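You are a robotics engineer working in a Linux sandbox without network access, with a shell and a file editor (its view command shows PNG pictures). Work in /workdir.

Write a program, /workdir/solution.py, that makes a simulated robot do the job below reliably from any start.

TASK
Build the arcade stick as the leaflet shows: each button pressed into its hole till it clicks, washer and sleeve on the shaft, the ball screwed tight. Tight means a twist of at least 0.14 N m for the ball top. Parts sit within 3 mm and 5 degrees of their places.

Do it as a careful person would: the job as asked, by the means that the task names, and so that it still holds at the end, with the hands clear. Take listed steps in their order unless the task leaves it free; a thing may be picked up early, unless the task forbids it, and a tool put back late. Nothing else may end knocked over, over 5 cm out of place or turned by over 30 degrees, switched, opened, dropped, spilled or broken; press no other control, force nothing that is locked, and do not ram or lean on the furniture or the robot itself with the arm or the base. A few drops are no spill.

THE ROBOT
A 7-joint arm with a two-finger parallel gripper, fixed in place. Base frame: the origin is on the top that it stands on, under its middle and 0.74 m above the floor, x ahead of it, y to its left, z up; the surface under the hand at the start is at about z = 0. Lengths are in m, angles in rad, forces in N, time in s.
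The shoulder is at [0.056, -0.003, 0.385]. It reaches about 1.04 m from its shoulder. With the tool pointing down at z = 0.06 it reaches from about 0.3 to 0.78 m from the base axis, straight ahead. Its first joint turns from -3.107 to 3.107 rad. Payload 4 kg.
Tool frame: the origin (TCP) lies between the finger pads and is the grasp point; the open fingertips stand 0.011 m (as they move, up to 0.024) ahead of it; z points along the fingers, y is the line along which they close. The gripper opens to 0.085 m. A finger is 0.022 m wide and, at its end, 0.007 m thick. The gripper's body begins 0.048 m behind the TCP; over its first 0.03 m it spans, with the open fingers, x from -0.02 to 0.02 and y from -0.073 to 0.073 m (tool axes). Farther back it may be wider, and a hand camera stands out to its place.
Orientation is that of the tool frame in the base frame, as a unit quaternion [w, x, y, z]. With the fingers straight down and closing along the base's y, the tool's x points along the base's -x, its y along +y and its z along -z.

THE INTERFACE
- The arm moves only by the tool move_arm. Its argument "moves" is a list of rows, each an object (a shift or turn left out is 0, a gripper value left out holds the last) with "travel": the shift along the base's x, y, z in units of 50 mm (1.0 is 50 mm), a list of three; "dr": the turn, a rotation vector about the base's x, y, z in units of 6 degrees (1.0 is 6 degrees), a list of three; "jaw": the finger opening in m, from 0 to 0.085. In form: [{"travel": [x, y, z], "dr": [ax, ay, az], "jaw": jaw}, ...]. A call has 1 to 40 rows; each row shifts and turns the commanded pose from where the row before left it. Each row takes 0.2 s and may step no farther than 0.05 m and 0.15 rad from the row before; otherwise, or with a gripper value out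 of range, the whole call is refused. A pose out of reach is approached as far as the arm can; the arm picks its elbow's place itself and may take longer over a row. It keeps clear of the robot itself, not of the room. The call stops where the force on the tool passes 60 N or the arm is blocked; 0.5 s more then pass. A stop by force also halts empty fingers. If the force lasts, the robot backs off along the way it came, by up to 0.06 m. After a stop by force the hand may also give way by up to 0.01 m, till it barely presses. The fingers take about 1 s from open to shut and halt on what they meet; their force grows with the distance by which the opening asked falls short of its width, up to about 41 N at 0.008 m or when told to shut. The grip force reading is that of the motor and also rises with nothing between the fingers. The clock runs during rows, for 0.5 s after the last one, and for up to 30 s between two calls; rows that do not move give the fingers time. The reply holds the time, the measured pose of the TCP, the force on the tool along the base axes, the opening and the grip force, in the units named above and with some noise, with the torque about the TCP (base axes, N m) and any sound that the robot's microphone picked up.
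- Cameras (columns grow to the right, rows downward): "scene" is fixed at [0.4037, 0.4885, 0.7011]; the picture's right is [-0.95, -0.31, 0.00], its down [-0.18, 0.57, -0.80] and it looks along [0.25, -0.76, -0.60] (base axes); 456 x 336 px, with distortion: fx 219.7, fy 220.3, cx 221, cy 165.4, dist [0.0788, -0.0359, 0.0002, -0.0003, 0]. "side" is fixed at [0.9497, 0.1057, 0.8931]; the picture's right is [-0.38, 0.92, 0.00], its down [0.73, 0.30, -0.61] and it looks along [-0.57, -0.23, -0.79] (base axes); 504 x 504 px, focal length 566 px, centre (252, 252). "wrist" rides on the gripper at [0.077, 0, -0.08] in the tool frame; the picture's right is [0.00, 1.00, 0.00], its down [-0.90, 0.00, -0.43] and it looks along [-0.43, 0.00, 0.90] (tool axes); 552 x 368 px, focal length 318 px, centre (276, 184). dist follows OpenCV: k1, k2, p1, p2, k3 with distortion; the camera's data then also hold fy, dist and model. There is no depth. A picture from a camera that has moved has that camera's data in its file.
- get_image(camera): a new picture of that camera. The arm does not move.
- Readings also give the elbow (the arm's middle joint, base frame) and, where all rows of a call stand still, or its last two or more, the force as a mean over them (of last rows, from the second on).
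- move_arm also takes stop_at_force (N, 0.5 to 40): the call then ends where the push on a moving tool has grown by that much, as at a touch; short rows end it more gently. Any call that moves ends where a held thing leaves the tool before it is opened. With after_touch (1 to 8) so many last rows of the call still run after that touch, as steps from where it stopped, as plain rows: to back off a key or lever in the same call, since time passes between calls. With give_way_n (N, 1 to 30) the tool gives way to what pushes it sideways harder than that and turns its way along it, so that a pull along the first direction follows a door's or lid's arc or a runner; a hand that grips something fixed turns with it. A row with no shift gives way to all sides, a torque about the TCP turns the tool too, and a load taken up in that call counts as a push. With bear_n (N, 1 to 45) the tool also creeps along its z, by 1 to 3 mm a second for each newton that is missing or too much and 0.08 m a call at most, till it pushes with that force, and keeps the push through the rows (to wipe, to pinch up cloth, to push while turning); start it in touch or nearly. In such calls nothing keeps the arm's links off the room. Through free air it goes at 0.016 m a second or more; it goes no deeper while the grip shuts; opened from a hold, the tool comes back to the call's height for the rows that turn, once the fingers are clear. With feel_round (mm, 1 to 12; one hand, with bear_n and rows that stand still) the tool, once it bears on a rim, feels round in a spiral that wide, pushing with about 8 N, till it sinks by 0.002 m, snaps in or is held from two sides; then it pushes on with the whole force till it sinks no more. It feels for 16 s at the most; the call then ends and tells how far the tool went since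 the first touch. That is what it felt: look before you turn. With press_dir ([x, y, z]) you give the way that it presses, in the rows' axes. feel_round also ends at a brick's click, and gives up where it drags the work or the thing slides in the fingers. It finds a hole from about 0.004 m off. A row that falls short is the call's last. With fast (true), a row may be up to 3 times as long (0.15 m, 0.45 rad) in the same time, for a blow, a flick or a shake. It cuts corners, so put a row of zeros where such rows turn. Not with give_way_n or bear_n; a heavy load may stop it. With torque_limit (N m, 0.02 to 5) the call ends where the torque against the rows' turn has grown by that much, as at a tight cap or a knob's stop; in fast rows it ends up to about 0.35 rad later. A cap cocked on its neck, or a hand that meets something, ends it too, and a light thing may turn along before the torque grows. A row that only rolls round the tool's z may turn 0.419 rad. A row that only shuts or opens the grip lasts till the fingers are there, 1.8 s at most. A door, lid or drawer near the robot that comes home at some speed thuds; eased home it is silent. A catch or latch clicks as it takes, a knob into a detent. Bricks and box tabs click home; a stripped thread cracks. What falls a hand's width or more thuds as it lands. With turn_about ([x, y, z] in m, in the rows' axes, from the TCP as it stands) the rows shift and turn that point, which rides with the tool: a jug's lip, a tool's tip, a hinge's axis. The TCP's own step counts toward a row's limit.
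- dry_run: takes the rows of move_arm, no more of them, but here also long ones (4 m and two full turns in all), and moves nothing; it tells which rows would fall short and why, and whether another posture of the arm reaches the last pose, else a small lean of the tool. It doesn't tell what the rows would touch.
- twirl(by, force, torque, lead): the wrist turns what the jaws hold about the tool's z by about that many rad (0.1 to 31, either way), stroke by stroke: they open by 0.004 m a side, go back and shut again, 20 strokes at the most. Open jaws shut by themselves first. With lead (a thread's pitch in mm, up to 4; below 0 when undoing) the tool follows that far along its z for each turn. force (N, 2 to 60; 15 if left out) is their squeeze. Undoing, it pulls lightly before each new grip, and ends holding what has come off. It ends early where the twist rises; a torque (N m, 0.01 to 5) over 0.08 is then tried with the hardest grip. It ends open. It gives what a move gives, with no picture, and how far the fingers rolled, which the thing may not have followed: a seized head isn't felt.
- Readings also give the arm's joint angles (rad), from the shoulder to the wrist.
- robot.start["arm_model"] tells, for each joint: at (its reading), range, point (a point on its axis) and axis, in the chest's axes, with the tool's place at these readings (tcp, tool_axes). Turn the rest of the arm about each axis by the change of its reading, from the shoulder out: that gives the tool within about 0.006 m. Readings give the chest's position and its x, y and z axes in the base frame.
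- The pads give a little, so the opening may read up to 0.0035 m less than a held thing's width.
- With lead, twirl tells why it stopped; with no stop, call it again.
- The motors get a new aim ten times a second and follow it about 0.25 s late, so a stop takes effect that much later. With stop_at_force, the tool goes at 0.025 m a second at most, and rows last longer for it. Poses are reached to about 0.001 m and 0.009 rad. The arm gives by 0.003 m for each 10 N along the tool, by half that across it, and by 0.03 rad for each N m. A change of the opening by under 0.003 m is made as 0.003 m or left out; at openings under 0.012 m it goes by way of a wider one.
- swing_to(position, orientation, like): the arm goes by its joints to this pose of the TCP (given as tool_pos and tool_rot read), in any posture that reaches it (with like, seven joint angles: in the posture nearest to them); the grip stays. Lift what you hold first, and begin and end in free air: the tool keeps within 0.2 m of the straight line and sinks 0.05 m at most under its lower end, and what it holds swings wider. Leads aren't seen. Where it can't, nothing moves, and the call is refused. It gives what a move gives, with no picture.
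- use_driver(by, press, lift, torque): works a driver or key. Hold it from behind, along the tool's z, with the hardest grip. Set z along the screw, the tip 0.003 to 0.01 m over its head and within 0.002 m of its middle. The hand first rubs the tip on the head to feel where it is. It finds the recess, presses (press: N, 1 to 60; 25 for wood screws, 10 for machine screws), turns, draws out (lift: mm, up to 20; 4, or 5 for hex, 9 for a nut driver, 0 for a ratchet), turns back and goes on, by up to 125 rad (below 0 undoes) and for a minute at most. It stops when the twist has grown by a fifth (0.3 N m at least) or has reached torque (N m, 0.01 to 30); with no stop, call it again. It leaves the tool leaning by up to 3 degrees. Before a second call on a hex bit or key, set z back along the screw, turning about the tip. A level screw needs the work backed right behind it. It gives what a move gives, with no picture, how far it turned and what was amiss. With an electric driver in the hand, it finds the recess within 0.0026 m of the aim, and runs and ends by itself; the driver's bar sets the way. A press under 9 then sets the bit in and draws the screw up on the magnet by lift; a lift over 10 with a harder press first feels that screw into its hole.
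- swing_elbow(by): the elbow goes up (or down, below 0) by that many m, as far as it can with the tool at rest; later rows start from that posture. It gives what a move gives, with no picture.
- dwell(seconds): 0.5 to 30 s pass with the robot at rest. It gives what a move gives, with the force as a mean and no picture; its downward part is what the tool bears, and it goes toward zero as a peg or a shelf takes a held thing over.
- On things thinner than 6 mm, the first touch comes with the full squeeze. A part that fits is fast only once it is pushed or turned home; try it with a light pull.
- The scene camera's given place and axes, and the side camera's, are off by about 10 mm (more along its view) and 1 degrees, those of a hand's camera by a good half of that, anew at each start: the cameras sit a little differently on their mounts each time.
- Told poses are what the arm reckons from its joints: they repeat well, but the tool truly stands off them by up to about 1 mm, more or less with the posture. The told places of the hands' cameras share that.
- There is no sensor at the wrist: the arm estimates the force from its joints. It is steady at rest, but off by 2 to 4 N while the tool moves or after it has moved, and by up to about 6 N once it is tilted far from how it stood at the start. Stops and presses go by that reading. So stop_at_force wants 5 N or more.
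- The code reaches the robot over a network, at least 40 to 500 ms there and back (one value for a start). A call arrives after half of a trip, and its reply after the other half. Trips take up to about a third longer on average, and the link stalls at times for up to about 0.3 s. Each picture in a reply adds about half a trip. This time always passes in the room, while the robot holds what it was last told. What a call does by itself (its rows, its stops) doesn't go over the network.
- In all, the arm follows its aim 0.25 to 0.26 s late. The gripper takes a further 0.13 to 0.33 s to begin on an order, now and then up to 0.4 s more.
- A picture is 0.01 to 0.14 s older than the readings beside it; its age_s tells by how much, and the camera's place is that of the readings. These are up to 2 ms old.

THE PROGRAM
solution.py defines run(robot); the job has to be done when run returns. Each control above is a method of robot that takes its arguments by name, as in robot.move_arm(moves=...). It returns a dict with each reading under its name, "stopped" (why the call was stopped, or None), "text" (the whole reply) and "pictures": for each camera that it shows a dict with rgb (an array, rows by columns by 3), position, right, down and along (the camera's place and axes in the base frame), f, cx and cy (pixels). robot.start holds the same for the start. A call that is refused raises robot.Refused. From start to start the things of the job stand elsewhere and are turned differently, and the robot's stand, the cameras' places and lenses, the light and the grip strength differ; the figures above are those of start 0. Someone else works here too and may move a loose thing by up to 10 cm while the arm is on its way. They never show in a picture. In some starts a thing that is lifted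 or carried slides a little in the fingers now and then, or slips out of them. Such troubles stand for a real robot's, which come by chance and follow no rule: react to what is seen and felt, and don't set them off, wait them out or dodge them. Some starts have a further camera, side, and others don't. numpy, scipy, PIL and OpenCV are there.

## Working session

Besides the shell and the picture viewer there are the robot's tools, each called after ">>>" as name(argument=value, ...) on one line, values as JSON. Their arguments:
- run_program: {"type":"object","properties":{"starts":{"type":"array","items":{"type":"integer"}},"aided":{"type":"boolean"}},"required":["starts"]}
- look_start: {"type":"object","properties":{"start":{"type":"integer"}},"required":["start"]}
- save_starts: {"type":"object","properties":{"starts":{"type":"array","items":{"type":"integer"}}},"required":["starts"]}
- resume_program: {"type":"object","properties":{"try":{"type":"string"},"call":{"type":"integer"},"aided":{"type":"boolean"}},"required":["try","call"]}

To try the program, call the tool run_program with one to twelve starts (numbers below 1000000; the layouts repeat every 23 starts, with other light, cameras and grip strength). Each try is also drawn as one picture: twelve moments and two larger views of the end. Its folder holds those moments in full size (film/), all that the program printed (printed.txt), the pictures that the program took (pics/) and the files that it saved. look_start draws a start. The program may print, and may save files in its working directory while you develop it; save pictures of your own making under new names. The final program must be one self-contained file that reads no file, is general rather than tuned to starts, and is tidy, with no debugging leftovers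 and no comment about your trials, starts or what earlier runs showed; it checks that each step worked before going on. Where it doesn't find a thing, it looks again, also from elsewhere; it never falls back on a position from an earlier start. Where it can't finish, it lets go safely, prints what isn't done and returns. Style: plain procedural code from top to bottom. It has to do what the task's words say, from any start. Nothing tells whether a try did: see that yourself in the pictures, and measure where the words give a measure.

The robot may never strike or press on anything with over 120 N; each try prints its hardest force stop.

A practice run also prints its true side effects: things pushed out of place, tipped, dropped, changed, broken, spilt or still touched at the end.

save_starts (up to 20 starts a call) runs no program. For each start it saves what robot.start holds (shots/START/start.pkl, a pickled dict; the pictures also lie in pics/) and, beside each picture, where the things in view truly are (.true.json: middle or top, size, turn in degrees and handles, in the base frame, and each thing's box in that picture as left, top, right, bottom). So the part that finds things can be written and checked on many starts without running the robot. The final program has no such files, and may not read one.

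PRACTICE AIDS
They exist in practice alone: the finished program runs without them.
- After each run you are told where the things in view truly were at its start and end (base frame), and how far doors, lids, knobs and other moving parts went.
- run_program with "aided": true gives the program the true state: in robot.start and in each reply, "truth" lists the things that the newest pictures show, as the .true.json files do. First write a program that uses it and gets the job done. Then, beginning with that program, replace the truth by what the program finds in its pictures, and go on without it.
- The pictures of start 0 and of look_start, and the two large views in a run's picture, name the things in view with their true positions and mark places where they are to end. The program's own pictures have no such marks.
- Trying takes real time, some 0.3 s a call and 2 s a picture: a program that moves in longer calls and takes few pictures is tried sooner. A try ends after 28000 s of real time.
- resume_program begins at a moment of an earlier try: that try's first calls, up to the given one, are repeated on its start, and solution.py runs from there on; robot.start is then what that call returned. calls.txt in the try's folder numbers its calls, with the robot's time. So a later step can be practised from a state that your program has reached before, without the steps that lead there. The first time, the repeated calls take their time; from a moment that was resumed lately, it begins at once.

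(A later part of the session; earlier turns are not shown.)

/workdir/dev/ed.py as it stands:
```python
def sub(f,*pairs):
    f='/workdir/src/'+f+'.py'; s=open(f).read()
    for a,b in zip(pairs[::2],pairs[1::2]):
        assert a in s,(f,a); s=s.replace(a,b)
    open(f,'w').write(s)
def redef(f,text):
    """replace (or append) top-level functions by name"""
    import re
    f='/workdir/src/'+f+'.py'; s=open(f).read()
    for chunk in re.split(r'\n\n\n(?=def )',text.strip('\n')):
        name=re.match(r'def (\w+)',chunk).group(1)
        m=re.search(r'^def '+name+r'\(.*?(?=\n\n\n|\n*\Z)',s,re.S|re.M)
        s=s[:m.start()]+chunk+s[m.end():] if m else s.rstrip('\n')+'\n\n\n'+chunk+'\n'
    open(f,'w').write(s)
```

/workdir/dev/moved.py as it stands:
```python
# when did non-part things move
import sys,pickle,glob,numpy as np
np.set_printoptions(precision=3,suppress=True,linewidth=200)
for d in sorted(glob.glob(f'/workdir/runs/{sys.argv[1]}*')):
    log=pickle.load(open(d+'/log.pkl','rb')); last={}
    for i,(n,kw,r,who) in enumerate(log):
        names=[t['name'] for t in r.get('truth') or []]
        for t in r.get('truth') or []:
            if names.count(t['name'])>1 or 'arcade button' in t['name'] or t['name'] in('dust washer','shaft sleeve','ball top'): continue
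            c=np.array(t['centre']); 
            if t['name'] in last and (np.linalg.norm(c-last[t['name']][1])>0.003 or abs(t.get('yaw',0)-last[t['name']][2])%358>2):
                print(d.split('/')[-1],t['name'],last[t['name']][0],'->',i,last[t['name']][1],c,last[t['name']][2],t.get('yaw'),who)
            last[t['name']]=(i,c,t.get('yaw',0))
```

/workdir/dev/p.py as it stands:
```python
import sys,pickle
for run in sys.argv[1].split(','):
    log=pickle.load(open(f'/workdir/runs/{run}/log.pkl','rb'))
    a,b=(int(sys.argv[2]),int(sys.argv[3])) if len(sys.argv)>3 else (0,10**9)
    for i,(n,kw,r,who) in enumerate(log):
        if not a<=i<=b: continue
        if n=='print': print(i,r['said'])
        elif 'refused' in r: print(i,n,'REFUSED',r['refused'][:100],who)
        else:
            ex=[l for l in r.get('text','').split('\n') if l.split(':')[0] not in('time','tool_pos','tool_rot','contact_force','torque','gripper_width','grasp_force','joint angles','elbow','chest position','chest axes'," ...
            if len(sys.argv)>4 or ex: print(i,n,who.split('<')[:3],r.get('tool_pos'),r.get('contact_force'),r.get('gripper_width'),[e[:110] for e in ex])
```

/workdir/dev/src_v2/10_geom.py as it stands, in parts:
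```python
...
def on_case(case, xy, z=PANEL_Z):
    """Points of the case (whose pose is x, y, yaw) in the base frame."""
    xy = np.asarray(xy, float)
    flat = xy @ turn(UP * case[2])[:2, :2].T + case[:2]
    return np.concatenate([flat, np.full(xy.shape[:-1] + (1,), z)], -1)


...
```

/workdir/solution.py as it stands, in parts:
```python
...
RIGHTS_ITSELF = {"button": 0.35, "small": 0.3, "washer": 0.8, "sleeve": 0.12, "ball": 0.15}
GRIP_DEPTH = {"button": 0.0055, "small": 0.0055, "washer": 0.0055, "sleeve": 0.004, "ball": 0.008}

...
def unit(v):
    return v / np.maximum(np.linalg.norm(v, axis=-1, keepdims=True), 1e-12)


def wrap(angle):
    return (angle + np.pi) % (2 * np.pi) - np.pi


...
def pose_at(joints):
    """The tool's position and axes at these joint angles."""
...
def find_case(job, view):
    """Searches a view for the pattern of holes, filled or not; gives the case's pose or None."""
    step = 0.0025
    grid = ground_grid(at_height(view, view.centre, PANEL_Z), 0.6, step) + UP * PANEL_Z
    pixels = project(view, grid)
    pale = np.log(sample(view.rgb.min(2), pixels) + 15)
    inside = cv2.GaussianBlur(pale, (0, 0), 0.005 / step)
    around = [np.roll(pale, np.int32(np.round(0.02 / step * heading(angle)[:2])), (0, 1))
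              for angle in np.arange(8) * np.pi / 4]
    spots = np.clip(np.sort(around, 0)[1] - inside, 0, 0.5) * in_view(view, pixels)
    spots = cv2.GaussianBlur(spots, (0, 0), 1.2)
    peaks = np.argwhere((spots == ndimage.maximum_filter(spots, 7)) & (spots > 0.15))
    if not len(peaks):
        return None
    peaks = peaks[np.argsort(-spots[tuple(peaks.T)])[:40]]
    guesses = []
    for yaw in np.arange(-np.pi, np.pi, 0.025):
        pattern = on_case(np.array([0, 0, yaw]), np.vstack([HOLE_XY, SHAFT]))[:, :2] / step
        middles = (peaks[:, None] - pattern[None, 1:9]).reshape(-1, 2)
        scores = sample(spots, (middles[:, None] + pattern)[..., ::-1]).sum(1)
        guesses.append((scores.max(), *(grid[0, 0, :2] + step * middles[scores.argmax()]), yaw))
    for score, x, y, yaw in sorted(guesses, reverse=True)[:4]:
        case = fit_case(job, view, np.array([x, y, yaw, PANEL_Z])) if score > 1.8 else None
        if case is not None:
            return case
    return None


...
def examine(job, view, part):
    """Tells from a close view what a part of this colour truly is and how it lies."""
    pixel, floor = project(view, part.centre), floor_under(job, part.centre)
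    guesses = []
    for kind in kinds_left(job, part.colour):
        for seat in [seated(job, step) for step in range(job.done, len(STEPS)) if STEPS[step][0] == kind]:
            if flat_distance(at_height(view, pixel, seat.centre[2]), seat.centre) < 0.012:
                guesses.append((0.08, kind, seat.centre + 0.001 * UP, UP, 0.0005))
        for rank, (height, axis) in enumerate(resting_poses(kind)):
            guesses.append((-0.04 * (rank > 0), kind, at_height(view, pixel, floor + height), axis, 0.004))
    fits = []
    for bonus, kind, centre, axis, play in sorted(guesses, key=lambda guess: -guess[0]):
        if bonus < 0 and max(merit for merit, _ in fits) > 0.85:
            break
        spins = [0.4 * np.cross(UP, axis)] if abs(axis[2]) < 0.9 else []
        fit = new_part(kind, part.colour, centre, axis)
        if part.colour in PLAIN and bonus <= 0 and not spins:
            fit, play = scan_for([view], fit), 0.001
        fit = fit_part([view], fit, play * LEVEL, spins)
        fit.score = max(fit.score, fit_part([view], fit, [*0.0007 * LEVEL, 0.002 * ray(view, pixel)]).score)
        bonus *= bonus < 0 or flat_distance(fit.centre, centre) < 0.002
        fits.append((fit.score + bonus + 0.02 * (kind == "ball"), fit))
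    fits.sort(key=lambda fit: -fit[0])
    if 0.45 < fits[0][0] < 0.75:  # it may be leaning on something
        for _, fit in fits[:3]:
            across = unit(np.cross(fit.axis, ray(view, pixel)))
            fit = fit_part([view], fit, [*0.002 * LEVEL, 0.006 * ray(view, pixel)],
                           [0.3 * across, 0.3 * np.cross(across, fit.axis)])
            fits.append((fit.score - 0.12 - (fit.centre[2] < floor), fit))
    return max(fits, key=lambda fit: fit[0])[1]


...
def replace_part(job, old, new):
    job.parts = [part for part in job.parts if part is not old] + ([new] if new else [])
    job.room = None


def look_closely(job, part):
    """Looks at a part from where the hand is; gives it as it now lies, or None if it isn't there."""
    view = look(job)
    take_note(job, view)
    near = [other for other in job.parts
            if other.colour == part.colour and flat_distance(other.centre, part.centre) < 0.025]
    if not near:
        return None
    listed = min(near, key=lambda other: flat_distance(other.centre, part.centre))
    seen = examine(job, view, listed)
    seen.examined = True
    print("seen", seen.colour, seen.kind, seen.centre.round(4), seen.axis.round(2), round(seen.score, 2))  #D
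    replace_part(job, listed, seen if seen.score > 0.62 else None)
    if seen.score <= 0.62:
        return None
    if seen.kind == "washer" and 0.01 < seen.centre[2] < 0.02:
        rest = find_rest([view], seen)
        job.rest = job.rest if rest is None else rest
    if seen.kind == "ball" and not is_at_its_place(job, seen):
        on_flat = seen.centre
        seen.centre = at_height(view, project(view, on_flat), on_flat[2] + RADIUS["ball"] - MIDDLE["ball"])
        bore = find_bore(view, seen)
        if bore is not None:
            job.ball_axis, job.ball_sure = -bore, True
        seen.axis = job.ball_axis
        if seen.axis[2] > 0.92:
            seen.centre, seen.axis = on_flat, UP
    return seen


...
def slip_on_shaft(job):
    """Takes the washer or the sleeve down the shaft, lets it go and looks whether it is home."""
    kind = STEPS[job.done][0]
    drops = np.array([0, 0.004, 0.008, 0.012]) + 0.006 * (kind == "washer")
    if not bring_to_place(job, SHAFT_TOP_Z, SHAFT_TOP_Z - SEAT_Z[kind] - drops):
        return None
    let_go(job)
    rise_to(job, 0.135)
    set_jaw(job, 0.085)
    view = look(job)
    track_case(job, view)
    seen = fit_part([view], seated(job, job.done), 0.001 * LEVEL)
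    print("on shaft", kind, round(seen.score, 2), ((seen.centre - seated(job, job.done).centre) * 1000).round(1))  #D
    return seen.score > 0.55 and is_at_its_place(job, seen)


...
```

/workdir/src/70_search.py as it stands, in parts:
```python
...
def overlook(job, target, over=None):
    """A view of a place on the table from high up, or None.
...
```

View /workdir/view/a.png

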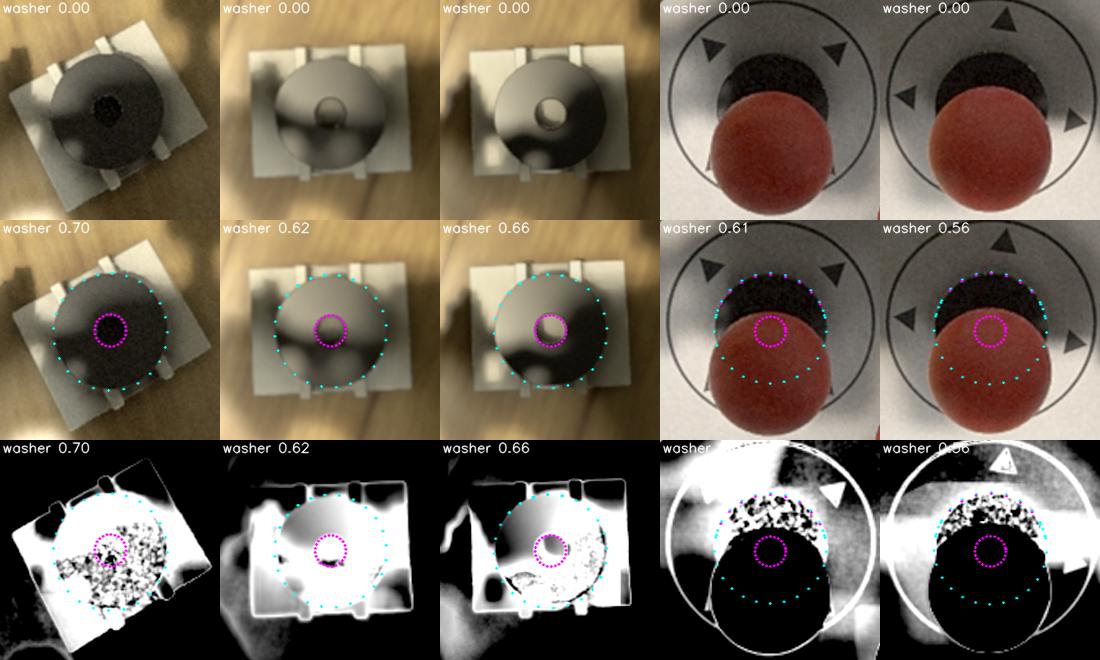

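```bash
cd /workdir/dev && python - <<'EOF'
from ed import *
sub('50_parts','''    if 0.45 < fits[0][0] < 0.75:  # it may be leaning on something''','''    if fallen and 0.45 < fits[0][0] < 0.75:  # it may be leaning on something''',
'''    guesses = []
    for kind in kinds_left''','''    guesses, fallen = [], part.colour == job.fallen
    for kind in kinds_left''',
'''            guesses.append((-0.04 * (rank > 0), kind,''','''            doubt = 0 if rank == 0 else 0.04 if fallen else 0.1
            guesses.append((-doubt, kind,''')
sub('80_handle','''    replace_part(job, listed, seen if seen.score > 0.62 else None)
    if seen.score <= 0.62:
        return None
''','''    if seen.score < (0.75 if seen.kind == "sleeve" else 0.6):
        replace_part(job, listed, None)
        return None
    replace_part(job, listed, seen)
''')
sub('00_head','"washer": 0.0055, "sleeve": 0.004, "ball": 0.008}','"washer": 0.008, "sleeve": 0.004, "ball": 0.012}')
sub('90_build','+ 0.006 * (kind == "washer")','+ 0.008 * (kind == "washer")')
EOF
cat > drop.py <<'EOF'


_run0 = run
def run(robot):
    import traceback, zlib
    rng = np.random.default_rng(zlib.crc32(robot.start["pictures"]["wrist"]["rgb"].tobytes()) + SEED)
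    st = {"plan": None, "n": 0, "last": robot.start}
    def drop(v):
        robot.move_arm(moves=[{"jaw": st["last"]["gripper_width"] + 0.004, "travel": v}, {"travel": v}, {"travel": v}])
        r = robot.move_arm(moves=[{"jaw": 0.0, "travel": [-3 * x for x in v]}, {}, {}, {}, {}])
        print("NOTE harness drop", r["tool_pos"]); st["plan"] = None
        return r
    class D:
        Refused = robot.Refused; start = robot.start
        def __getattr__(self, name):
            def call(**kw):
                f = __import__("sys")._getframe(1); job = f.f_locals["job"]
                who = [f.name for f in traceback.extract_stack()]
                if name == "swing_to" and st["plan"] is not None and "line_up" in who:
                    q = np.array(st["last"]["joint angles"]); q = q + st["plan"] * (np.array(kw["like"]) - q)
                    p, a = pose_at(q); x, y, z, w = Rotation.from_matrix(a).as_quat().tolist()
                    robot.swing_to(position=p.tolist(), orientation=[w, x, y, z], like=q.tolist())
                    drop((0.3 * unit((np.array(kw["position"]) - p) * [1, 1, 0])).tolist())
                r = getattr(robot, name)(**kw)
                if name == "move_arm" and "pick_up" in who and kw["moves"][0].get("jaw") == 0 and job.done >= st["n"]:
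                    st["n"] = job.done + 1
                    st["plan"] = rng.uniform(*SPAN) if rng.random() < CHANCE[job.done] else None
                if "tool_pos" in r: st["last"] = r
                return r
            return call
    _run0(D())
EOF
cat > mkdrop.sh <<'EOF'
#!/bin/sh
# mkdrop.sh 'SEED=0; SPAN=(0.05,1); CHANCE=[.5]*12'
cd /workdir; (cat src/*.py; echo; echo "$1"; cat dev/drop.py dev/wrap.py) | sed 's/extract_stack()\[-2:-6:-1\]/extract_stack()[-3:-7:-1]/' > solution.py; python -m py_compile solution.py
EOF
chmod +x mkdrop.sh; ./mkdrop.sh 'SEED=0; SPAN=(0.05,1); CHANCE=[0]+[.3]*8+[1,1,1]'
```

```text
(no output)
```

>>> run_program(starts=[18,1,2,20], aided=true)

```text
start 18: the program crashed; ended at 165 s after 51 calls; force stops 0; side effects: none; picture: runs/019_start18/film.png
truly, at the start (base frame, m): arcade stick case middle [0.476, -0.111, 0.047], turned -92.0 degrees; dust washer middle [0.637, -0.292, 0.016], turned -100.0 degrees; shaft sleeve middle [0.41, -0.357, 0.012], turned 53.0 degrees; red arcade button middle [0.285, -0.074, 0.014], turned -133.0 degrees; yellow arcade button middle [0.668, -0.366, 0.014], turned -75.0 degrees; green arcade button middle [0.355, -0.302, 0.014], turned -124.0 degrees; blue arcade button middle [0.287, -0.377, 0.014], turned 80.0 degrees; blue arcade button middle [0.282, -0.187, 0.014], turned -5.0 degrees; green arcade button middle [0.793, -0.158, 0.014], turned 22.0 degrees; yellow arcade button middle [0.539, -0.309, 0.014], turned -94.0 degrees; red arcade button middle [0.579, -0.382, 0.014], turned -163.0 degrees; small arcade button middle [0.19, -0.401, 0.014], turned 117.0 degrees; ball top middle [0.651, -0.193, 0.016], turned -26.0 degrees; washer rest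 middle [0.637, -0.292, 0.007], turned -100.0 degrees; black lotion pump middle [0.183, -0.315, 0.111], slid to -0.0 (shut 0.0, open 0.006); arcade stick leaflet middle [0.5, -0.544, 0.133], turned 177.0 degrees
truly, at the end (base frame, m): arcade stick case middle [0.476, -0.111, 0.047], turned -92.0 degrees; dust washer middle [0.637, -0.292, 0.016], turned -100.0 degrees; shaft sleeve middle [0.41, -0.357, 0.012], turned 53.0 degrees; red arcade button middle [0.285, -0.074, 0.014], turned -133.0 degrees; yellow arcade button middle [0.668, -0.366, 0.014], turned -75.0 degrees; green arcade button middle [0.355, -0.302, 0.014], turned -124.0 degrees; blue arcade button middle [0.287, -0.377, 0.014], turned 80.0 degrees; blue arcade button middle [0.282, -0.187, 0.014], turned -5.0 degrees; green arcade button middle [0.793, -0.158, 0.014], turned 22.0 degrees; yellow arcade button middle [0.539, -0.309, 0.014], turned -94.0 degrees; red arcade button middle [0.579, -0.382, 0.014], turned -163.0 degrees; small arcade button middle [0.247, -0.429, 0.014], turned 126.0 degrees; ball top middle [0.651, -0.193, 0.016], turned -26.0 degrees; teal mist button middle [0.087, -0.32, 0.111], slid to -0.0 (shut 0.0, open 0.005); red mist button middle [0.135, -0.32, 0.111], slid to -0.0 (shut 0.0, open 0.005); teal mist top middle [0.087, -0.32, 0.054], turned 90.0 degrees
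truly, parts that move: black lotion pump slides from 0 (shut) to 6 (open) mm: -0 at the start, -0 to -0 on the way, -0 at the end; red mist button slides from 0 (shut) to 5 (open) mm: -0 at the start, -0 to -0 on the way, -0 at the end; teal mist button slides from 0 (shut) to 5 (open) mm: -0 at the start, -0 to -0 on the way, -0 at the end
seen white small [ 0.1902 -0.4004  0.02  ] [0. 0. 1.] 1.1
Traceback (most recent call last):
  File "solution.py", line 1662, in run
    _run(Rec())
    ~~~~^^^^^^^
  File "solution.py", line 1633, in run
    _run0(D())
    ~~~~~^^^^^
  File "solution.py", line 1595, in run
    build(job)
    ~~~~~^^^^^
  File "solution.py", line 1569, in build
    outcome = fit_button(job)
  File "solution.py", line 1502, in fit_button
    if not bring_to_place(job, PANEL_Z, (0.012, 0.009, 0.006)):
           ~~~~~~~~~~~~~~^^^^^^^^^^^^^^^^^^^^^^^^^^^^^^^^^^^^^
  File "solution.py", line 1478, in bring_to_place
    search(job, radii.pop(0))
    ~~~~~~^^^^^^^^^^^^^^^^^^^
  File "solution.py", line 1043, in search
    views = [look(job), overlook(job, job.case)]
                        ~~~~~~~~^^^^^^^^^^^^^^^
  File "solution.py", line 962, in overlook
    away = ((target if over is None else over) - middle) * [1, 1, 0]
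            ~~~~~~~~~~~~~~~~~~~~~~~~~~~~~~~~~~~^~~~~~~~
ValueError: operands could not be broadcast together with shapes (4,) (3,)

start 1: the program crashed; ended at 163 s after 76 calls; force stops 0; side effects: none; picture: runs/019_start1/film.png
truly, at the start (base frame, m): arcade stick case middle [0.541, 0.192, 0.047], turned -133.0 degrees; dust washer middle [0.767, 0.369, 0.016], turned -56.0 degrees; shaft sleeve middle [0.592, 0.401, 0.012], turned 23.0 degrees; red arcade button middle [0.366, 0.08, 0.014], turned -1.0 degrees; yellow arcade button middle [0.671, 0.386, 0.014], turned 40.0 degrees; green arcade button middle [0.546, -0.008, 0.014], turned 135.0 degrees; blue arcade button middle [0.481, -0.05, 0.014], turned -116.0 degrees; blue arcade button middle [0.394, 0.303, 0.014], turned -45.0 degrees; green arcade button middle [0.617, 0.461, 0.014], turned 176.0 degrees; yellow arcade button middle [0.3, 0.245, 0.014], turned -114.0 degrees; red arcade button middle [0.399, -0.03, 0.014], turned 130.0 degrees; small arcade button middle [0.428, 0.039, 0.014], turned -174.0 degrees; ball top middle [0.819, 0.236, 0.016], turned -80.0 degrees; black lotion pump middle [0.352, -0.093, 0.111], slid to -0.0 (shut 0.0, open 0.006); arcade stick leaflet middle [0.749, -0.036, 0.133], turned -135.0 degrees; black lotion top middle [0.356, -0.097, 0.053], turned 135.0 degrees
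truly, at the end (base frame, m): arcade stick case middle [0.541, 0.192, 0.047], turned -133.0 degrees; dust washer middle [0.767, 0.369, 0.016], turned -56.0 degrees; shaft sleeve middle [0.592, 0.401, 0.012], turned 23.0 degrees; red arcade button middle [0.425, 0.14, 0.072], turned 21.0 degrees; yellow arcade button middle [0.671, 0.386, 0.014], turned 40.0 degrees; green arcade button middle [0.546, -0.008, 0.014], turned 135.0 degrees; blue arcade button middle [0.481, -0.05, 0.014], turned -116.0 degrees; blue arcade button middle [0.394, 0.303, 0.014], turned -45.0 degrees; green arcade button middle [0.617, 0.461, 0.014], turned 176.0 degrees; yellow arcade button middle [0.3, 0.245, 0.014], turned -114.0 degrees; red arcade button middle [0.399, -0.03, 0.014], turned 130.0 degrees; small arcade button middle [0.6, 0.158, 0.051], turned 158.0 degrees; ball top middle [0.819, 0.236, 0.016], turned -80.0 degrees; arcade stick leaflet middle [0.749, -0.036, 0.133], turned -135.0 degrees; washer rest middle [0.767, 0.369, 0.007], turned -56.0 degrees; black lotion pump middle [0.352, -0.093, 0.111], slid to -0.0 (shut 0.0, open 0.006)
truly, parts that move: black lotion pump slides from 0 (shut) to 6 (open) mm: -0 at the start, -0 to -0 on the way, -0 at the end; red mist button slides from 0 (shut) to 5 (open) mm: -0 at the start, -0 to -0 on the way, -0 at the end
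NOTE no placing 99
Traceback (most recent call last):
  File "solution.py", line 1662, in run
    _run(Rec())
    ~~~~^^^^^^^
  File "solution.py", line 1633, in run
    _run0(D())
    ~~~~~^^^^^
  File "solution.py", line 1595, in run
    build(job)
    ~~~~~^^^^^
  File "solution.py", line 1569, in build
    outcome = fit_button(job)
  File "solution.py", line 1502, in fit_button
    if not bring_to_place(job, PANEL_Z, (0.012, 0.009, 0.006)):
           ~~~~~~~~~~~~~~^^^^^^^^^^^^^^^^^^^^^^^^^^^^^^^^^^^^^
  File "solution.py", line 1467, in bring_to_place
    search(job, 0.3)
    ~~~~~~^^^^^^^^^^
  File "solution.py", line 1043, in search
    views = [look(job), overlook(job, job.case)]
                        ~~~~~~~~^^^^^^^^^^^^^^^
  File "solution.py", line 962, in overlook
    away = ((target if over is None else over) - middle) * [1, 1, 0]
            ~~~~~~~~~~~~~~~~~~~~~~~~~~~~~~~~~~~^~~~~~~~
ValueError: operands could not be broadcast together with shapes (4,) (3,)

start 2: the program crashed; ended at 105 s after 42 calls; force stops 0; side effects: none; picture: runs/019_start2/film.png
truly, at the start (base frame, m): arcade stick case middle [0.525, -0.255, 0.047], turned -180.0 degrees; dust washer middle [0.74, -0.357, 0.016], turned -90.0 degrees; shaft sleeve middle [0.677, -0.024, 0.012], turned 2.0 degrees; red arcade button middle [0.532, -0.061, 0.014], turned -142.0 degrees; yellow arcade button middle [0.754, -0.198, 0.014], turned 96.0 degrees; green arcade button middle [0.482, -0.419, 0.014], turned -49.0 degrees; blue arcade button middle [0.234, -0.393, 0.014], turned 45.0 degrees; blue arcade button middle [0.445, -0.008, 0.014], turned -92.0 degrees; green arcade button middle [0.718, -0.266, 0.014], turned -58.0 degrees; yellow arcade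 button middle [0.312, -0.18, 0.014], turned 86.0 degrees; red arcade button middle [0.612, -0.091, 0.014], turned 165.0 degrees; small arcade button middle [0.324, -0.401, 0.014], turned -41.0 degrees; ball top middle [0.841, -0.41, 0.016], turned -110.0 degrees
truly, at the end (base frame, m): arcade stick case middle [0.525, -0.255, 0.047], turned -180.0 degrees; dust washer middle [0.74, -0.357, 0.016], turned -90.0 degrees; shaft sleeve middle [0.677, -0.024, 0.012], turned 2.0 degrees; red arcade button middle [0.532, -0.061, 0.014], turned -142.0 degrees; yellow arcade button middle [0.754, -0.198, 0.014], turned 96.0 degrees; green arcade button middle [0.482, -0.419, 0.014], turned -49.0 degrees; blue arcade button middle [0.231, -0.393, 0.014], turned 47.0 degrees; blue arcade button middle [0.445, -0.008, 0.014], turned -92.0 degrees; green arcade button middle [0.718, -0.266, 0.014], turned -58.0 degrees; yellow arcade button middle [0.312, -0.18, 0.014], turned 86.0 degrees; red arcade button middle [0.612, -0.091, 0.014], turned 165.0 degrees; small arcade button middle [0.271, -0.403, 0.013], turned -117.0 degrees; ball top middle [0.841, -0.41, 0.016], turned -110.0 degrees; arcade stick leaflet middle [0.564, -0.555, 0.133], turned -180.0 degrees; black lotion pump middle [0.183, -0.315, 0.111], slid to -0.0 (shut 0.0, open 0.006); black lotion top middle [0.183, -0.32, 0.053], turned 90.0 degrees
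truly, parts that move: black lotion pump slides from 0 (shut) to 6 (open) mm: -0 at the start, -0 to -0 on the way, -0 at the end; red mist button slides from 0 (shut) to 5 (open) mm: -0 at the start, -0 to -0 on the way, -0 at the end
LOST small 0.0
Traceback (most recent call last):
  File "solution.py", line 1662, in run
    _run(Rec())
    ~~~~^^^^^^^
  File "solution.py", line 1633, in run
    _run0(D())
    ~~~~~^^^^^
  File "solution.py", line 1595, in run
    build(job)
    ~~~~~^^^^^
  File "solution.py", line 1569, in build
    outcome = fit_button(job)
  File "solution.py", line 1502, in fit_button
    if not bring_to_place(job, PANEL_Z, (0.012, 0.009, 0.006)):
           ~~~~~~~~~~~~~~^^^^^^^^^^^^^^^^^^^^^^^^^^^^^^^^^^^^^
  File "solution.py", line 1467, in bring_to_place
    search(job, 0.3)
    ~~~~~~^^^^^^^^^^
  File "solution.py", line 1043, in search
    views = [look(job), overlook(job, job.case)]
                        ~~~~~~~~^^^^^^^^^^^^^^^
  File "solution.py", line 962, in overlook
    away = ((target if over is None else over) - middle) * [1, 1, 0]
            ~~~~~~~~~~~~~~~~~~~~~~~~~~~~~~~~~~~^~~~~~~~
ValueError: operands could not be broadcast together with shapes (4,) (3,)

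start 20: the program crashed; ended at 264 s after 104 calls; force stops 0; side effects: none; picture: runs/019_start20/film.png
truly, at the start (base frame, m): arcade stick case middle [0.477, 0.232, 0.047], turned -41.0 degrees; dust washer middle [0.698, 0.312, 0.016], turned -48.0 degrees; shaft sleeve middle [0.631, 0.41, 0.012], turned 37.0 degrees; red arcade button middle [0.362, 0.021, 0.014], turned -66.0 degrees; yellow arcade button middle [0.79, 0.212, 0.014], turned -73.0 degrees; green arcade button middle [0.35, 0.112, 0.014], turned 76.0 degrees; blue arcade button middle [0.431, 0.006, 0.014], turned -153.0 degrees; blue arcade button middle [0.243, 0.27, 0.014], turned -115.0 degrees; green arcade button middle [0.567, 0.015, 0.014], turned -40.0 degrees; yellow arcade button middle [0.662, 0.146, 0.014], turned -94.0 degrees; red arcade button middle [0.54, -0.087, 0.014], turned -108.0 degrees; small arcade button middle [0.511, -0.028, 0.014], turned -117.0 degrees; ball top middle [0.74, 0.413, 0.016], turned 142.0 degrees
truly, at the end (base frame, m): arcade stick case middle [0.477, 0.232, 0.047], turned -41.0 degrees; dust washer middle [0.698, 0.312, 0.016], turned -48.0 degrees; shaft sleeve middle [0.631, 0.41, 0.012], turned 37.0 degrees; red arcade button middle [0.362, 0.021, 0.014], turned -66.0 degrees; yellow arcade button middle [0.479, 0.423, 0.014], turned -15.0 degrees; green arcade button middle [0.35, 0.112, 0.014], turned 76.0 degrees; blue arcade button middle [0.431, 0.006, 0.014], turned -153.0 degrees; blue arcade button middle [0.243, 0.27, 0.014], turned -115.0 degrees; green arcade button middle [0.567, 0.015, 0.014], turned -40.0 degrees; yellow arcade button middle [0.662, 0.146, 0.014], turned -94.0 degrees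; red arcade button middle [0.47, 0.248, 0.051], turned 132.0 degrees; small arcade button middle [0.508, 0.292, 0.051], turned 157.0 degrees; ball top middle [0.74, 0.413, 0.016], turned 142.0 degrees; washer rest middle [0.698, 0.312, 0.007], turned -48.0 degrees; teal cover middle [0.297, -0.014, 0.014], turned -45.0 degrees; arcade stick leaflet middle [0.81, 0.026, 0.133], turned -135.0 degrees
truly, parts that move: black lotion pump slides from 0 (shut) to 6 (open) mm: -0 at the start, -0 to -0 on the way, -0 at the end; red mist button slides from 0 (shut) to 5 (open) mm: -0 at the start, -0 to -0 on the way, -0 at the end; teal mist button slides from 0 (shut) to 5 (open) mm: -0 at the start, -0 to -0 on the way, -0 at the end
NOTE no placing 65
Traceback (most recent call last):
  File "solution.py", line 1662, in run
    _run(Rec())
    ~~~~^^^^^^^
  File "solution.py", line 1633, in run
    _run0(D())
    ~~~~~^^^^^
  File "solution.py", line 1595, in run
    build(job)
    ~~~~~^^^^^
  File "solution.py", line 1569, in build
    outcome = fit_button(job)
  File "solution.py", line 1502, in fit_button
    if not bring_to_place(job, PANEL_Z, (0.012, 0.009, 0.006)):
           ~~~~~~~~~~~~~~^^^^^^^^^^^^^^^^^^^^^^^^^^^^^^^^^^^^^
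  File "solution.py", line 1467, in bring_to_place
    search(job, 0.3)
    ~~~~~~^^^^^^^^^^
  File "solution.py", line 1043, in search
    views = [look(job), overlook(job, job.case)]
                        ~~~~~~~~^^^^^^^^^^^^^^^
  File "solution.py", line 962, in overlook
    away = ((target if over is None else over) - middle) * [1, 1, 0]
            ~~~~~~~~~~~~~~~~~~~~~~~~~~~~~~~~~~~^~~~~~~~
ValueError: operands could not be broadcast together with shapes (4,) (3,)
```

```bash
cd /workdir/dev && python - <<'EOF'
from ed import *
sub('70_search','overlook(job, job.case)]','overlook(job, on_case(job.case, [0, 0]))]')
EOF
./mkdrop.sh 'SEED=0; SPAN=(0.05,1); CHANCE=[0]+[.3]*8+[1,1,1]'; python p.py 019_start2 28 60 all | cut -c1-170; python p.py 019_start18 27 60 all | cut -c1-170 | grep -v get_image; python moved.py 019
```

```text
28 get_image ['look', 'overlook', 'views_round'] None None None []
29 STEP 0 small white 58.8
30 move_arm ['set_jaw', 'approach', 'pick_up'] [0.5358, -0.5016, 0.3965] [0.5, 0.7, -1.0] 0.0391 []
31 swing_to ['swing', '', 'genexpr>'] [0.3231, -0.3992, 0.3696] [0.0, 0.7, -1.8] 0.0391 []
32 move_arm ['slide', 'travel', 'first_reachable'] [0.3233, -0.3999, 0.1237] [0.3, -0.3, -0.7] 0.0391 []
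33 grasp [-0.83  0.76  0.06  1.8   0.3   0.55  1.54] lean -0.2 doubt 0.014 0.027000000000000003
34 get_image ['look', 'look_closely', 'approach'] None None None []
35 seen white small [ 0.3226 -0.4015  0.02  ] [0. 0. 1.] 0.85
36 move_arm ['slide', 'approach', 'pick_up'] [0.3245, -0.3995, 0.0779] [-0.9, -1.1, 0.0] 0.0391 []
37 get_image ['look', 'look_closely', 'approach'] None None None []
38 seen white small [ 0.323  -0.4013  0.02  ] [0. 0. 1.] 0.82
39 move_arm ['slide', 'pick_up', 'bring_to_place'] [0.3247, -0.3997, 0.0742] [0.2, -0.6, 0.1] 0.0391 []
40 move_arm ['slide', 'lower', 'pick_up'] [0.3242, -0.3988, 0.0385] [-0.9, -0.1, -0.3] 0.0391 []
41 move_arm ['set_jaw', 'pick_up', 'bring_to_place'] [0.3243, -0.3998, 0.0389] [0.1, 0.7, -1.0] 0.0273 []
42 move_arm ['slide', 'pick_up', 'bring_to_place'] [0.3245, -0.3989, 0.0887] [-0.3, 0.6, -1.5] 0.0273 []
43 move_arm ['slide', 'rise_to', 'travel'] [0.3247, -0.3992, 0.371] [-0.1, 0.8, -1.4] 0.0273 []
44 swing_to ['swing', '', 'genexpr>'] [0.4446, -0.3813, 0.3765] [0.5, -0.7, -0.5] 0.0 ['heard: thud', 'stopped: the held thing left the tool; the commanded pose is now th
45 NOTE no placing 99
46 LOST small 0.0
47 move_arm ['set_jaw', 'search', 'bring_to_place'] [0.4442, -0.3815, 0.3765] [0.7, -0.4, -0.7] 0.0853 []
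48 get_image ['look', 'search', 'bring_to_place'] None None None []
27 STEP 0 small white 59.6
28 move_arm ['set_jaw', 'approach', 'pick_up'] [0.5498, -0.3466, 0.3961] [-1.7, 1.2, 0.3] 0.0392 []
29 swing_to ['swing', '', 'genexpr>'] [0.2943, -0.312, 0.3986] [-0.3, -0.5, -1.2] 0.0392 []
30 move_arm ['slide', 'overlook', 'safe_grasps'] [0.181, -0.3792, 0.3985] [-1.5, 2.3, -2.6] 0.0392 []
32 swing_to ['swing', '', 'genexpr>'] [0.2982, -0.2773, 0.4099] [-2.2, 1.3, -0.9] 0.0392 []
33 move_arm ['slide', 'overlook', 'safe_grasps'] [0.1732, -0.4496, 0.4094] [-1.9, 1.1, -1.7] 0.0392 []
35 swing_to ['swing', '', 'genexpr>'] [0.2972, -0.3036, 0.401] [-1.8, 0.7, -0.5] 0.0392 []
36 move_arm ['slide', 'overlook', 'safe_grasps'] [0.2717, -0.3432, 0.4007] [-0.3, 1.9, -1.6] 0.0392 []
38 swing_to ['swing', '', 'genexpr>'] [0.2763, -0.2962, 0.4004] [-0.8, 0.2, -1.0] 0.0392 []
39 move_arm ['slide', 'overlook', 'safe_grasps'] [0.0797, -0.3847, 0.4007] [1.7, 1.4, -0.5] 0.0392 []
41 swing_to ['swing', '', 'genexpr>'] [0.1977, -0.4005, 0.2202] [-0.6, -1.4, -2.3] 0.0392 []
42 move_arm ['slide', 'travel', 'first_reachable'] [0.1978, -0.4005, 0.1219] [-0.1, -0.1, -0.6] 0.0392 []
43 grasp [-0.84  0.95  0.01  1.66  0.65  1.08 -2.63] lean 0.7 doubt -0.0 0.027000000000000003
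45 seen white small [ 0.1902 -0.4004  0.02  ] [0. 0. 1.] 1.1
46 move_arm ['slide', 'approach', 'pick_up'] [0.1991, -0.3994, 0.0771] [1.4, 0.4, 0.9] 0.0392 []
48 move_arm ['set_jaw', 'approach', 'pick_up'] [0.1991, -0.3994, 0.0773] [1.5, 0.4, 1.0] 0.0392 []
49 move_arm ['slide', 'rise_to', 'travel'] [0.1991, -0.3983, 0.2209] [-0.1, -1.5, -2.4] 0.0392 []
50 swing_to ['swing', '', 'genexpr>'] [0.2355, -0.2882, 0.4098] [-1.0, 0.9, -4.2] 0.0392 []
51 move_arm ['slide', 'overlook', 'safe_grasps'] [0.0359, -0.3489, 0.4092] [-0.3, 0.7, -2.4] 0.0392 []
53 move_arm ['set_jaw', 'search', 'bring_to_place'] [0.0354, -0.3481, 0.4092] [-0.6, 0.2, -2.0] 0.0851 []
```

>>> run_program(starts=[18,1,2,20], aided=true)

```text
start 18: the program ran to its end; ended at 1068 s after 467 calls; force stops 0; side effects: none; picture: runs/020_start18/film.png
truly, at the start (base frame, m): arcade stick case middle [0.476, -0.111, 0.047], turned -92.0 degrees; dust washer middle [0.637, -0.292, 0.016], turned -100.0 degrees; shaft sleeve middle [0.41, -0.357, 0.012], turned 53.0 degrees; red arcade button middle [0.285, -0.074, 0.014], turned -133.0 degrees; yellow arcade button middle [0.668, -0.366, 0.014], turned -75.0 degrees; green arcade button middle [0.355, -0.302, 0.014], turned -124.0 degrees; blue arcade button middle [0.287, -0.377, 0.014], turned 80.0 degrees; blue arcade button middle [0.282, -0.187, 0.014], turned -5.0 degrees; green arcade button middle [0.793, -0.158, 0.014], turned 22.0 degrees; yellow arcade button middle [0.539, -0.309, 0.014], turned -94.0 degrees; red arcade button middle [0.579, -0.382, 0.014], turned -163.0 degrees; small arcade button middle [0.19, -0.401, 0.014], turned 117.0 degrees; ball top middle [0.651, -0.193, 0.016], turned -26.0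 degrees; washer rest middle [0.637, -0.292, 0.007], turned -100.0 degrees; black lotion pump middle [0.183, -0.315, 0.111], slid to -0.0 (shut 0.0, open 0.006); arcade stick leaflet middle [0.5, -0.544, 0.133], turned 177.0 degrees
truly, at the end (base frame, m): arcade stick case middle [0.476, -0.111, 0.047], turned -92.0 degrees; dust washer middle [0.637, -0.292, 0.016], turned -100.0 degrees; shaft sleeve middle [0.41, -0.357, 0.012], turned 53.0 degrees; red arcade button middle [0.484, -0.096, 0.051], turned -139.0 degrees; yellow arcade button middle [0.668, -0.366, 0.014], turned -75.0 degrees; green arcade button middle [0.355, -0.302, 0.014], turned -124.0 degrees; blue arcade button middle [0.1, -0.112, 0.016], turned -136.0 degrees; blue arcade button middle [0.491, -0.216, 0.051], turned -84.0 degrees; green arcade button middle [0.498, -0.176, 0.051], turned -169.0 degrees; yellow arcade button middle [0.499, -0.136, 0.051], turned 155.0 degrees; red arcade button middle [0.338, -0.418, 0.016], turned 125.0 degrees; small arcade button middle [0.542, -0.097, 0.051], turned 149.0 degrees; ball top middle [0.651, -0.193, 0.016], turned -26.0 degrees; black lotion pump middle [0.183, -0.315, 0.111], slid to -0.0 (shut 0.0, open 0.006); red mist button middle [0.135, -0.32, 0.111], slid to -0.0 (shut 0.0, open 0.005); black lotion top middle [0.183, -0.32, 0.053], turned 90.0 degrees
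truly, parts that move: black lotion pump slides from 0 (shut) to 6 (open) mm: -0 at the start, -0 to -0 on the way, -0 at the end; red mist button slides from 0 (shut) to 5 (open) mm: -0 at the start, -0 to -0 on the way, -0 at the end; teal mist button slides from 0 (shut) to 5 (open) mm: -0 at the start, -0 to -0 on the way, -0 at the end; long pump slides from 0 (shut) to 20 (open) mm: -0 at the start, -0 to -0 on the way, -0 at the end
Not done: blue button, green button, yellow button, red button, black washer, red sleeve, red ball

start 1: the program ran to its end; ended at 1537 s after 740 calls; force stops 0; side effects: none; picture: runs/020_start1/film.png
truly, at the start (base frame, m): arcade stick case middle [0.541, 0.192, 0.047], turned -133.0 degrees; dust washer middle [0.767, 0.369, 0.016], turned -56.0 degrees; shaft sleeve middle [0.592, 0.401, 0.012], turned 23.0 degrees; red arcade button middle [0.366, 0.08, 0.014], turned -1.0 degrees; yellow arcade button middle [0.671, 0.386, 0.014], turned 40.0 degrees; green arcade button middle [0.546, -0.008, 0.014], turned 135.0 degrees; blue arcade button middle [0.481, -0.05, 0.014], turned -116.0 degrees; blue arcade button middle [0.394, 0.303, 0.014], turned -45.0 degrees; green arcade button middle [0.617, 0.461, 0.014], turned 176.0 degrees; yellow arcade button middle [0.3, 0.245, 0.014], turned -114.0 degrees; red arcade button middle [0.399, -0.03, 0.014], turned 130.0 degrees; small arcade button middle [0.428, 0.039, 0.014], turned -174.0 degrees; ball top middle [0.819, 0.236, 0.016], turned -80.0 degrees; black lotion pump middle [0.352, -0.093, 0.111], slid to -0.0 (shut 0.0, open 0.006); arcade stick leaflet middle [0.749, -0.036, 0.133], turned -135.0 degrees; black lotion top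 middle [0.356, -0.097, 0.053], turned 135.0 degrees
truly, at the end (base frame, m): arcade stick case middle [0.541, 0.192, 0.047], turned -133.0 degrees; dust washer middle [0.767, 0.369, 0.016], turned -56.0 degrees; shaft sleeve middle [0.592, 0.401, 0.012], turned 23.0 degrees; red arcade button middle [0.45, 0.133, 0.061], turned -60.0 degrees; yellow arcade button middle [0.542, 0.158, 0.051], turned 59.0 degrees; green arcade button middle [0.514, 0.129, 0.051], turned 69.0 degrees; blue arcade button middle [0.526, 0.229, 0.051], turned 168.0 degrees; blue arcade button middle [0.482, 0.104, 0.051], turned -45.0 degrees; green arcade button middle [0.51, 0.189, 0.051], turned -99.0 degrees; yellow arcade button middle [0.482, 0.16, 0.051], turned -110.0 degrees; red arcade button middle [0.558, 0.198, 0.051], turned 47.0 degrees; small arcade button middle [0.6, 0.158, 0.051], turned 158.0 degrees; ball top middle [0.819, 0.236, 0.016], turned -80.0 degrees; black lotion pump middle [0.352, -0.093, 0.111], slid to -0.0 (shut 0.0, open 0.006); black lotion top middle [0.356, -0.097, 0.053], turned 135.0 degrees; red mist button middle [0.322, -0.131, 0.111], slid to -0.0 (shut 0.0, open 0.005)
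truly, parts that move: black lotion pump slides from 0 (shut) to 6 (open) mm: -0 at the start, -0 to -0 on the way, -0 at the end; red mist button slides from 0 (shut) to 5 (open) mm: -0 at the start, -0 to -0 on the way, -0 at the end; teal mist button slides from 0 (shut) to 5 (open) mm: -0 at the start, -0 to -0 on the way, -0 at the end; long pump slides from 0 (shut) to 20 (open) mm: -0 at the start, -0 to -0 on the way, -0 at the end
Not done: red button, black washer, red sleeve, red ball

start 2: the program ran to its end; ended at 1729 s after 874 calls; force stops 0; side effects: none; picture: runs/020_start2/film.png
truly, at the start (base frame, m): arcade stick case middle [0.525, -0.255, 0.047], turned -180.0 degrees; dust washer middle [0.74, -0.357, 0.016], turned -90.0 degrees; shaft sleeve middle [0.677, -0.024, 0.012], turned 2.0 degrees; red arcade button middle [0.532, -0.061, 0.014], turned -142.0 degrees; yellow arcade button middle [0.754, -0.198, 0.014], turned 96.0 degrees; green arcade button middle [0.482, -0.419, 0.014], turned -49.0 degrees; blue arcade button middle [0.234, -0.393, 0.014], turned 45.0 degrees; blue arcade button middle [0.445, -0.008, 0.014], turned -92.0 degrees; green arcade button middle [0.718, -0.266, 0.014], turned -58.0 degrees; yellow arcade button middle [0.312, -0.18, 0.014], turned 86.0 degrees; red arcade button middle [0.612, -0.091, 0.014], turned 165.0 degrees; small arcade button middle [0.324, -0.401, 0.014], turned -41.0 degrees; ball top middle [0.841, -0.41, 0.016], turned -110.0 degrees
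truly, at the end (base frame, m): arcade stick case middle [0.525, -0.255, 0.047], turned -180.0 degrees; dust washer middle [0.694, -0.307, 0.002], turned -101.0 degrees; shaft sleeve middle [0.677, -0.024, 0.012], turned 2.0 degrees; red arcade button middle [0.421, -0.229, 0.051], turned -123.0 degrees; yellow arcade button middle [0.501, -0.279, 0.051], turned 120.0 degrees; green arcade button middle [0.501, -0.235, 0.051], turned 64.0 degrees; blue arcade button middle [0.421, -0.273, 0.051], turned 12.0 degrees; blue arcade button middle [0.541, -0.219, 0.051], turned -75.0 degrees; green arcade button middle [0.461, -0.279, 0.051], turned -61.0 degrees; yellow arcade button middle [0.461, -0.235, 0.051], turned 90.0 degrees; red arcade button middle [0.541, -0.263, 0.051], turned -133.0 degrees; small arcade button middle [0.541, -0.321, 0.051], turned -124.0 degrees; ball top middle [0.841, -0.41, 0.016], turned -110.0 degrees; black lotion pump middle [0.183, -0.315, 0.111], slid to -0.0 (shut 0.0, open 0.006); red mist button middle [0.135, -0.32, 0.111], slid to -0.0 (shut 0.0, open 0.005); teal mist button middle [0.087, -0.32, 0.111], slid to -0.0 (shut 0.0, open 0.005)
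truly, parts that move: black lotion pump slides from 0 (shut) to 6 (open) mm: -0 at the start, -0 to -0 on the way, -0 at the end; red mist button slides from 0 (shut) to 5 (open) mm: -0 at the start, -0 to -0 on the way, -0 at the end; teal mist button slides from 0 (shut) to 5 (open) mm: -0 at the start, -0 to -0 on the way, -0 at the end; long pump slides from 0 (shut) to 20 (open) mm: -0 at the start, -0 to -0 on the way, -0 at the end
Not done: black washer, red sleeve, red ball

start 20: the program ran to its end; ended at 1433 s after 734 calls; force stops 0; side effects: none; picture: runs/020_start20/film.png
truly, at the start (base frame, m): arcade stick case middle [0.477, 0.232, 0.047], turned -41.0 degrees; dust washer middle [0.698, 0.312, 0.016], turned -48.0 degrees; shaft sleeve middle [0.631, 0.41, 0.012], turned 37.0 degrees; red arcade button middle [0.362, 0.021, 0.014], turned -66.0 degrees; yellow arcade button middle [0.79, 0.212, 0.014], turned -73.0 degrees; green arcade button middle [0.35, 0.112, 0.014], turned 76.0 degrees; blue arcade button middle [0.431, 0.006, 0.014], turned -153.0 degrees; blue arcade button middle [0.243, 0.27, 0.014], turned -115.0 degrees; green arcade button middle [0.567, 0.015, 0.014], turned -40.0 degrees; yellow arcade button middle [0.662, 0.146, 0.014], turned -94.0 degrees; red arcade button middle [0.54, -0.087, 0.014], turned -108.0 degrees; small arcade button middle [0.511, -0.028, 0.014], turned -117.0 degrees; ball top middle [0.74, 0.413, 0.016], turned 142.0 degrees
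truly, at the end (base frame, m): arcade stick case middle [0.477, 0.232, 0.047], turned -41.0 degrees; dust washer middle [0.698, 0.312, 0.016], turned -48.0 degrees; shaft sleeve middle [0.631, 0.41, 0.012], turned 37.0 degrees; red arcade button middle [0.362, 0.021, 0.014], turned -66.0 degrees; yellow arcade button middle [0.538, 0.419, 0.014], turned -158.0 degrees; green arcade button middle [0.35, 0.112, 0.014], turned 76.0 degrees; blue arcade button middle [0.431, 0.006, 0.014], turned -153.0 degrees; blue arcade button middle [0.243, 0.27, 0.014], turned -115.0 degrees; green arcade button middle [0.567, 0.015, 0.014], turned -40.0 degrees; yellow arcade button middle [0.51, 0.236, 0.062], turned 163.0 degrees; red arcade button middle [0.47, 0.248, 0.051], turned 132.0 degrees; small arcade button middle [0.508, 0.292, 0.051], turned 156.0 degrees; ball top middle [0.74, 0.413, 0.016], turned 142.0 degrees; washer rest middle [0.698, 0.312, 0.007], turned -48.0 degrees
truly, parts that move: black lotion pump slides from 0 (shut) to 6 (open) mm: -0 at the start, -0 to -0 on the way, -0 at the end; red mist button slides from 0 (shut) to 5 (open) mm: -0 at the start, -0 to -0 on the way, -0 at the end; teal mist button slides from 0 (shut) to 5 (open) mm: -0 at the start, -0 to -0 on the way, -0 at the end
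Not done: yellow button, green button, blue button, blue button, green button, yellow button, red button, black washer, red sleeve, red ball
```

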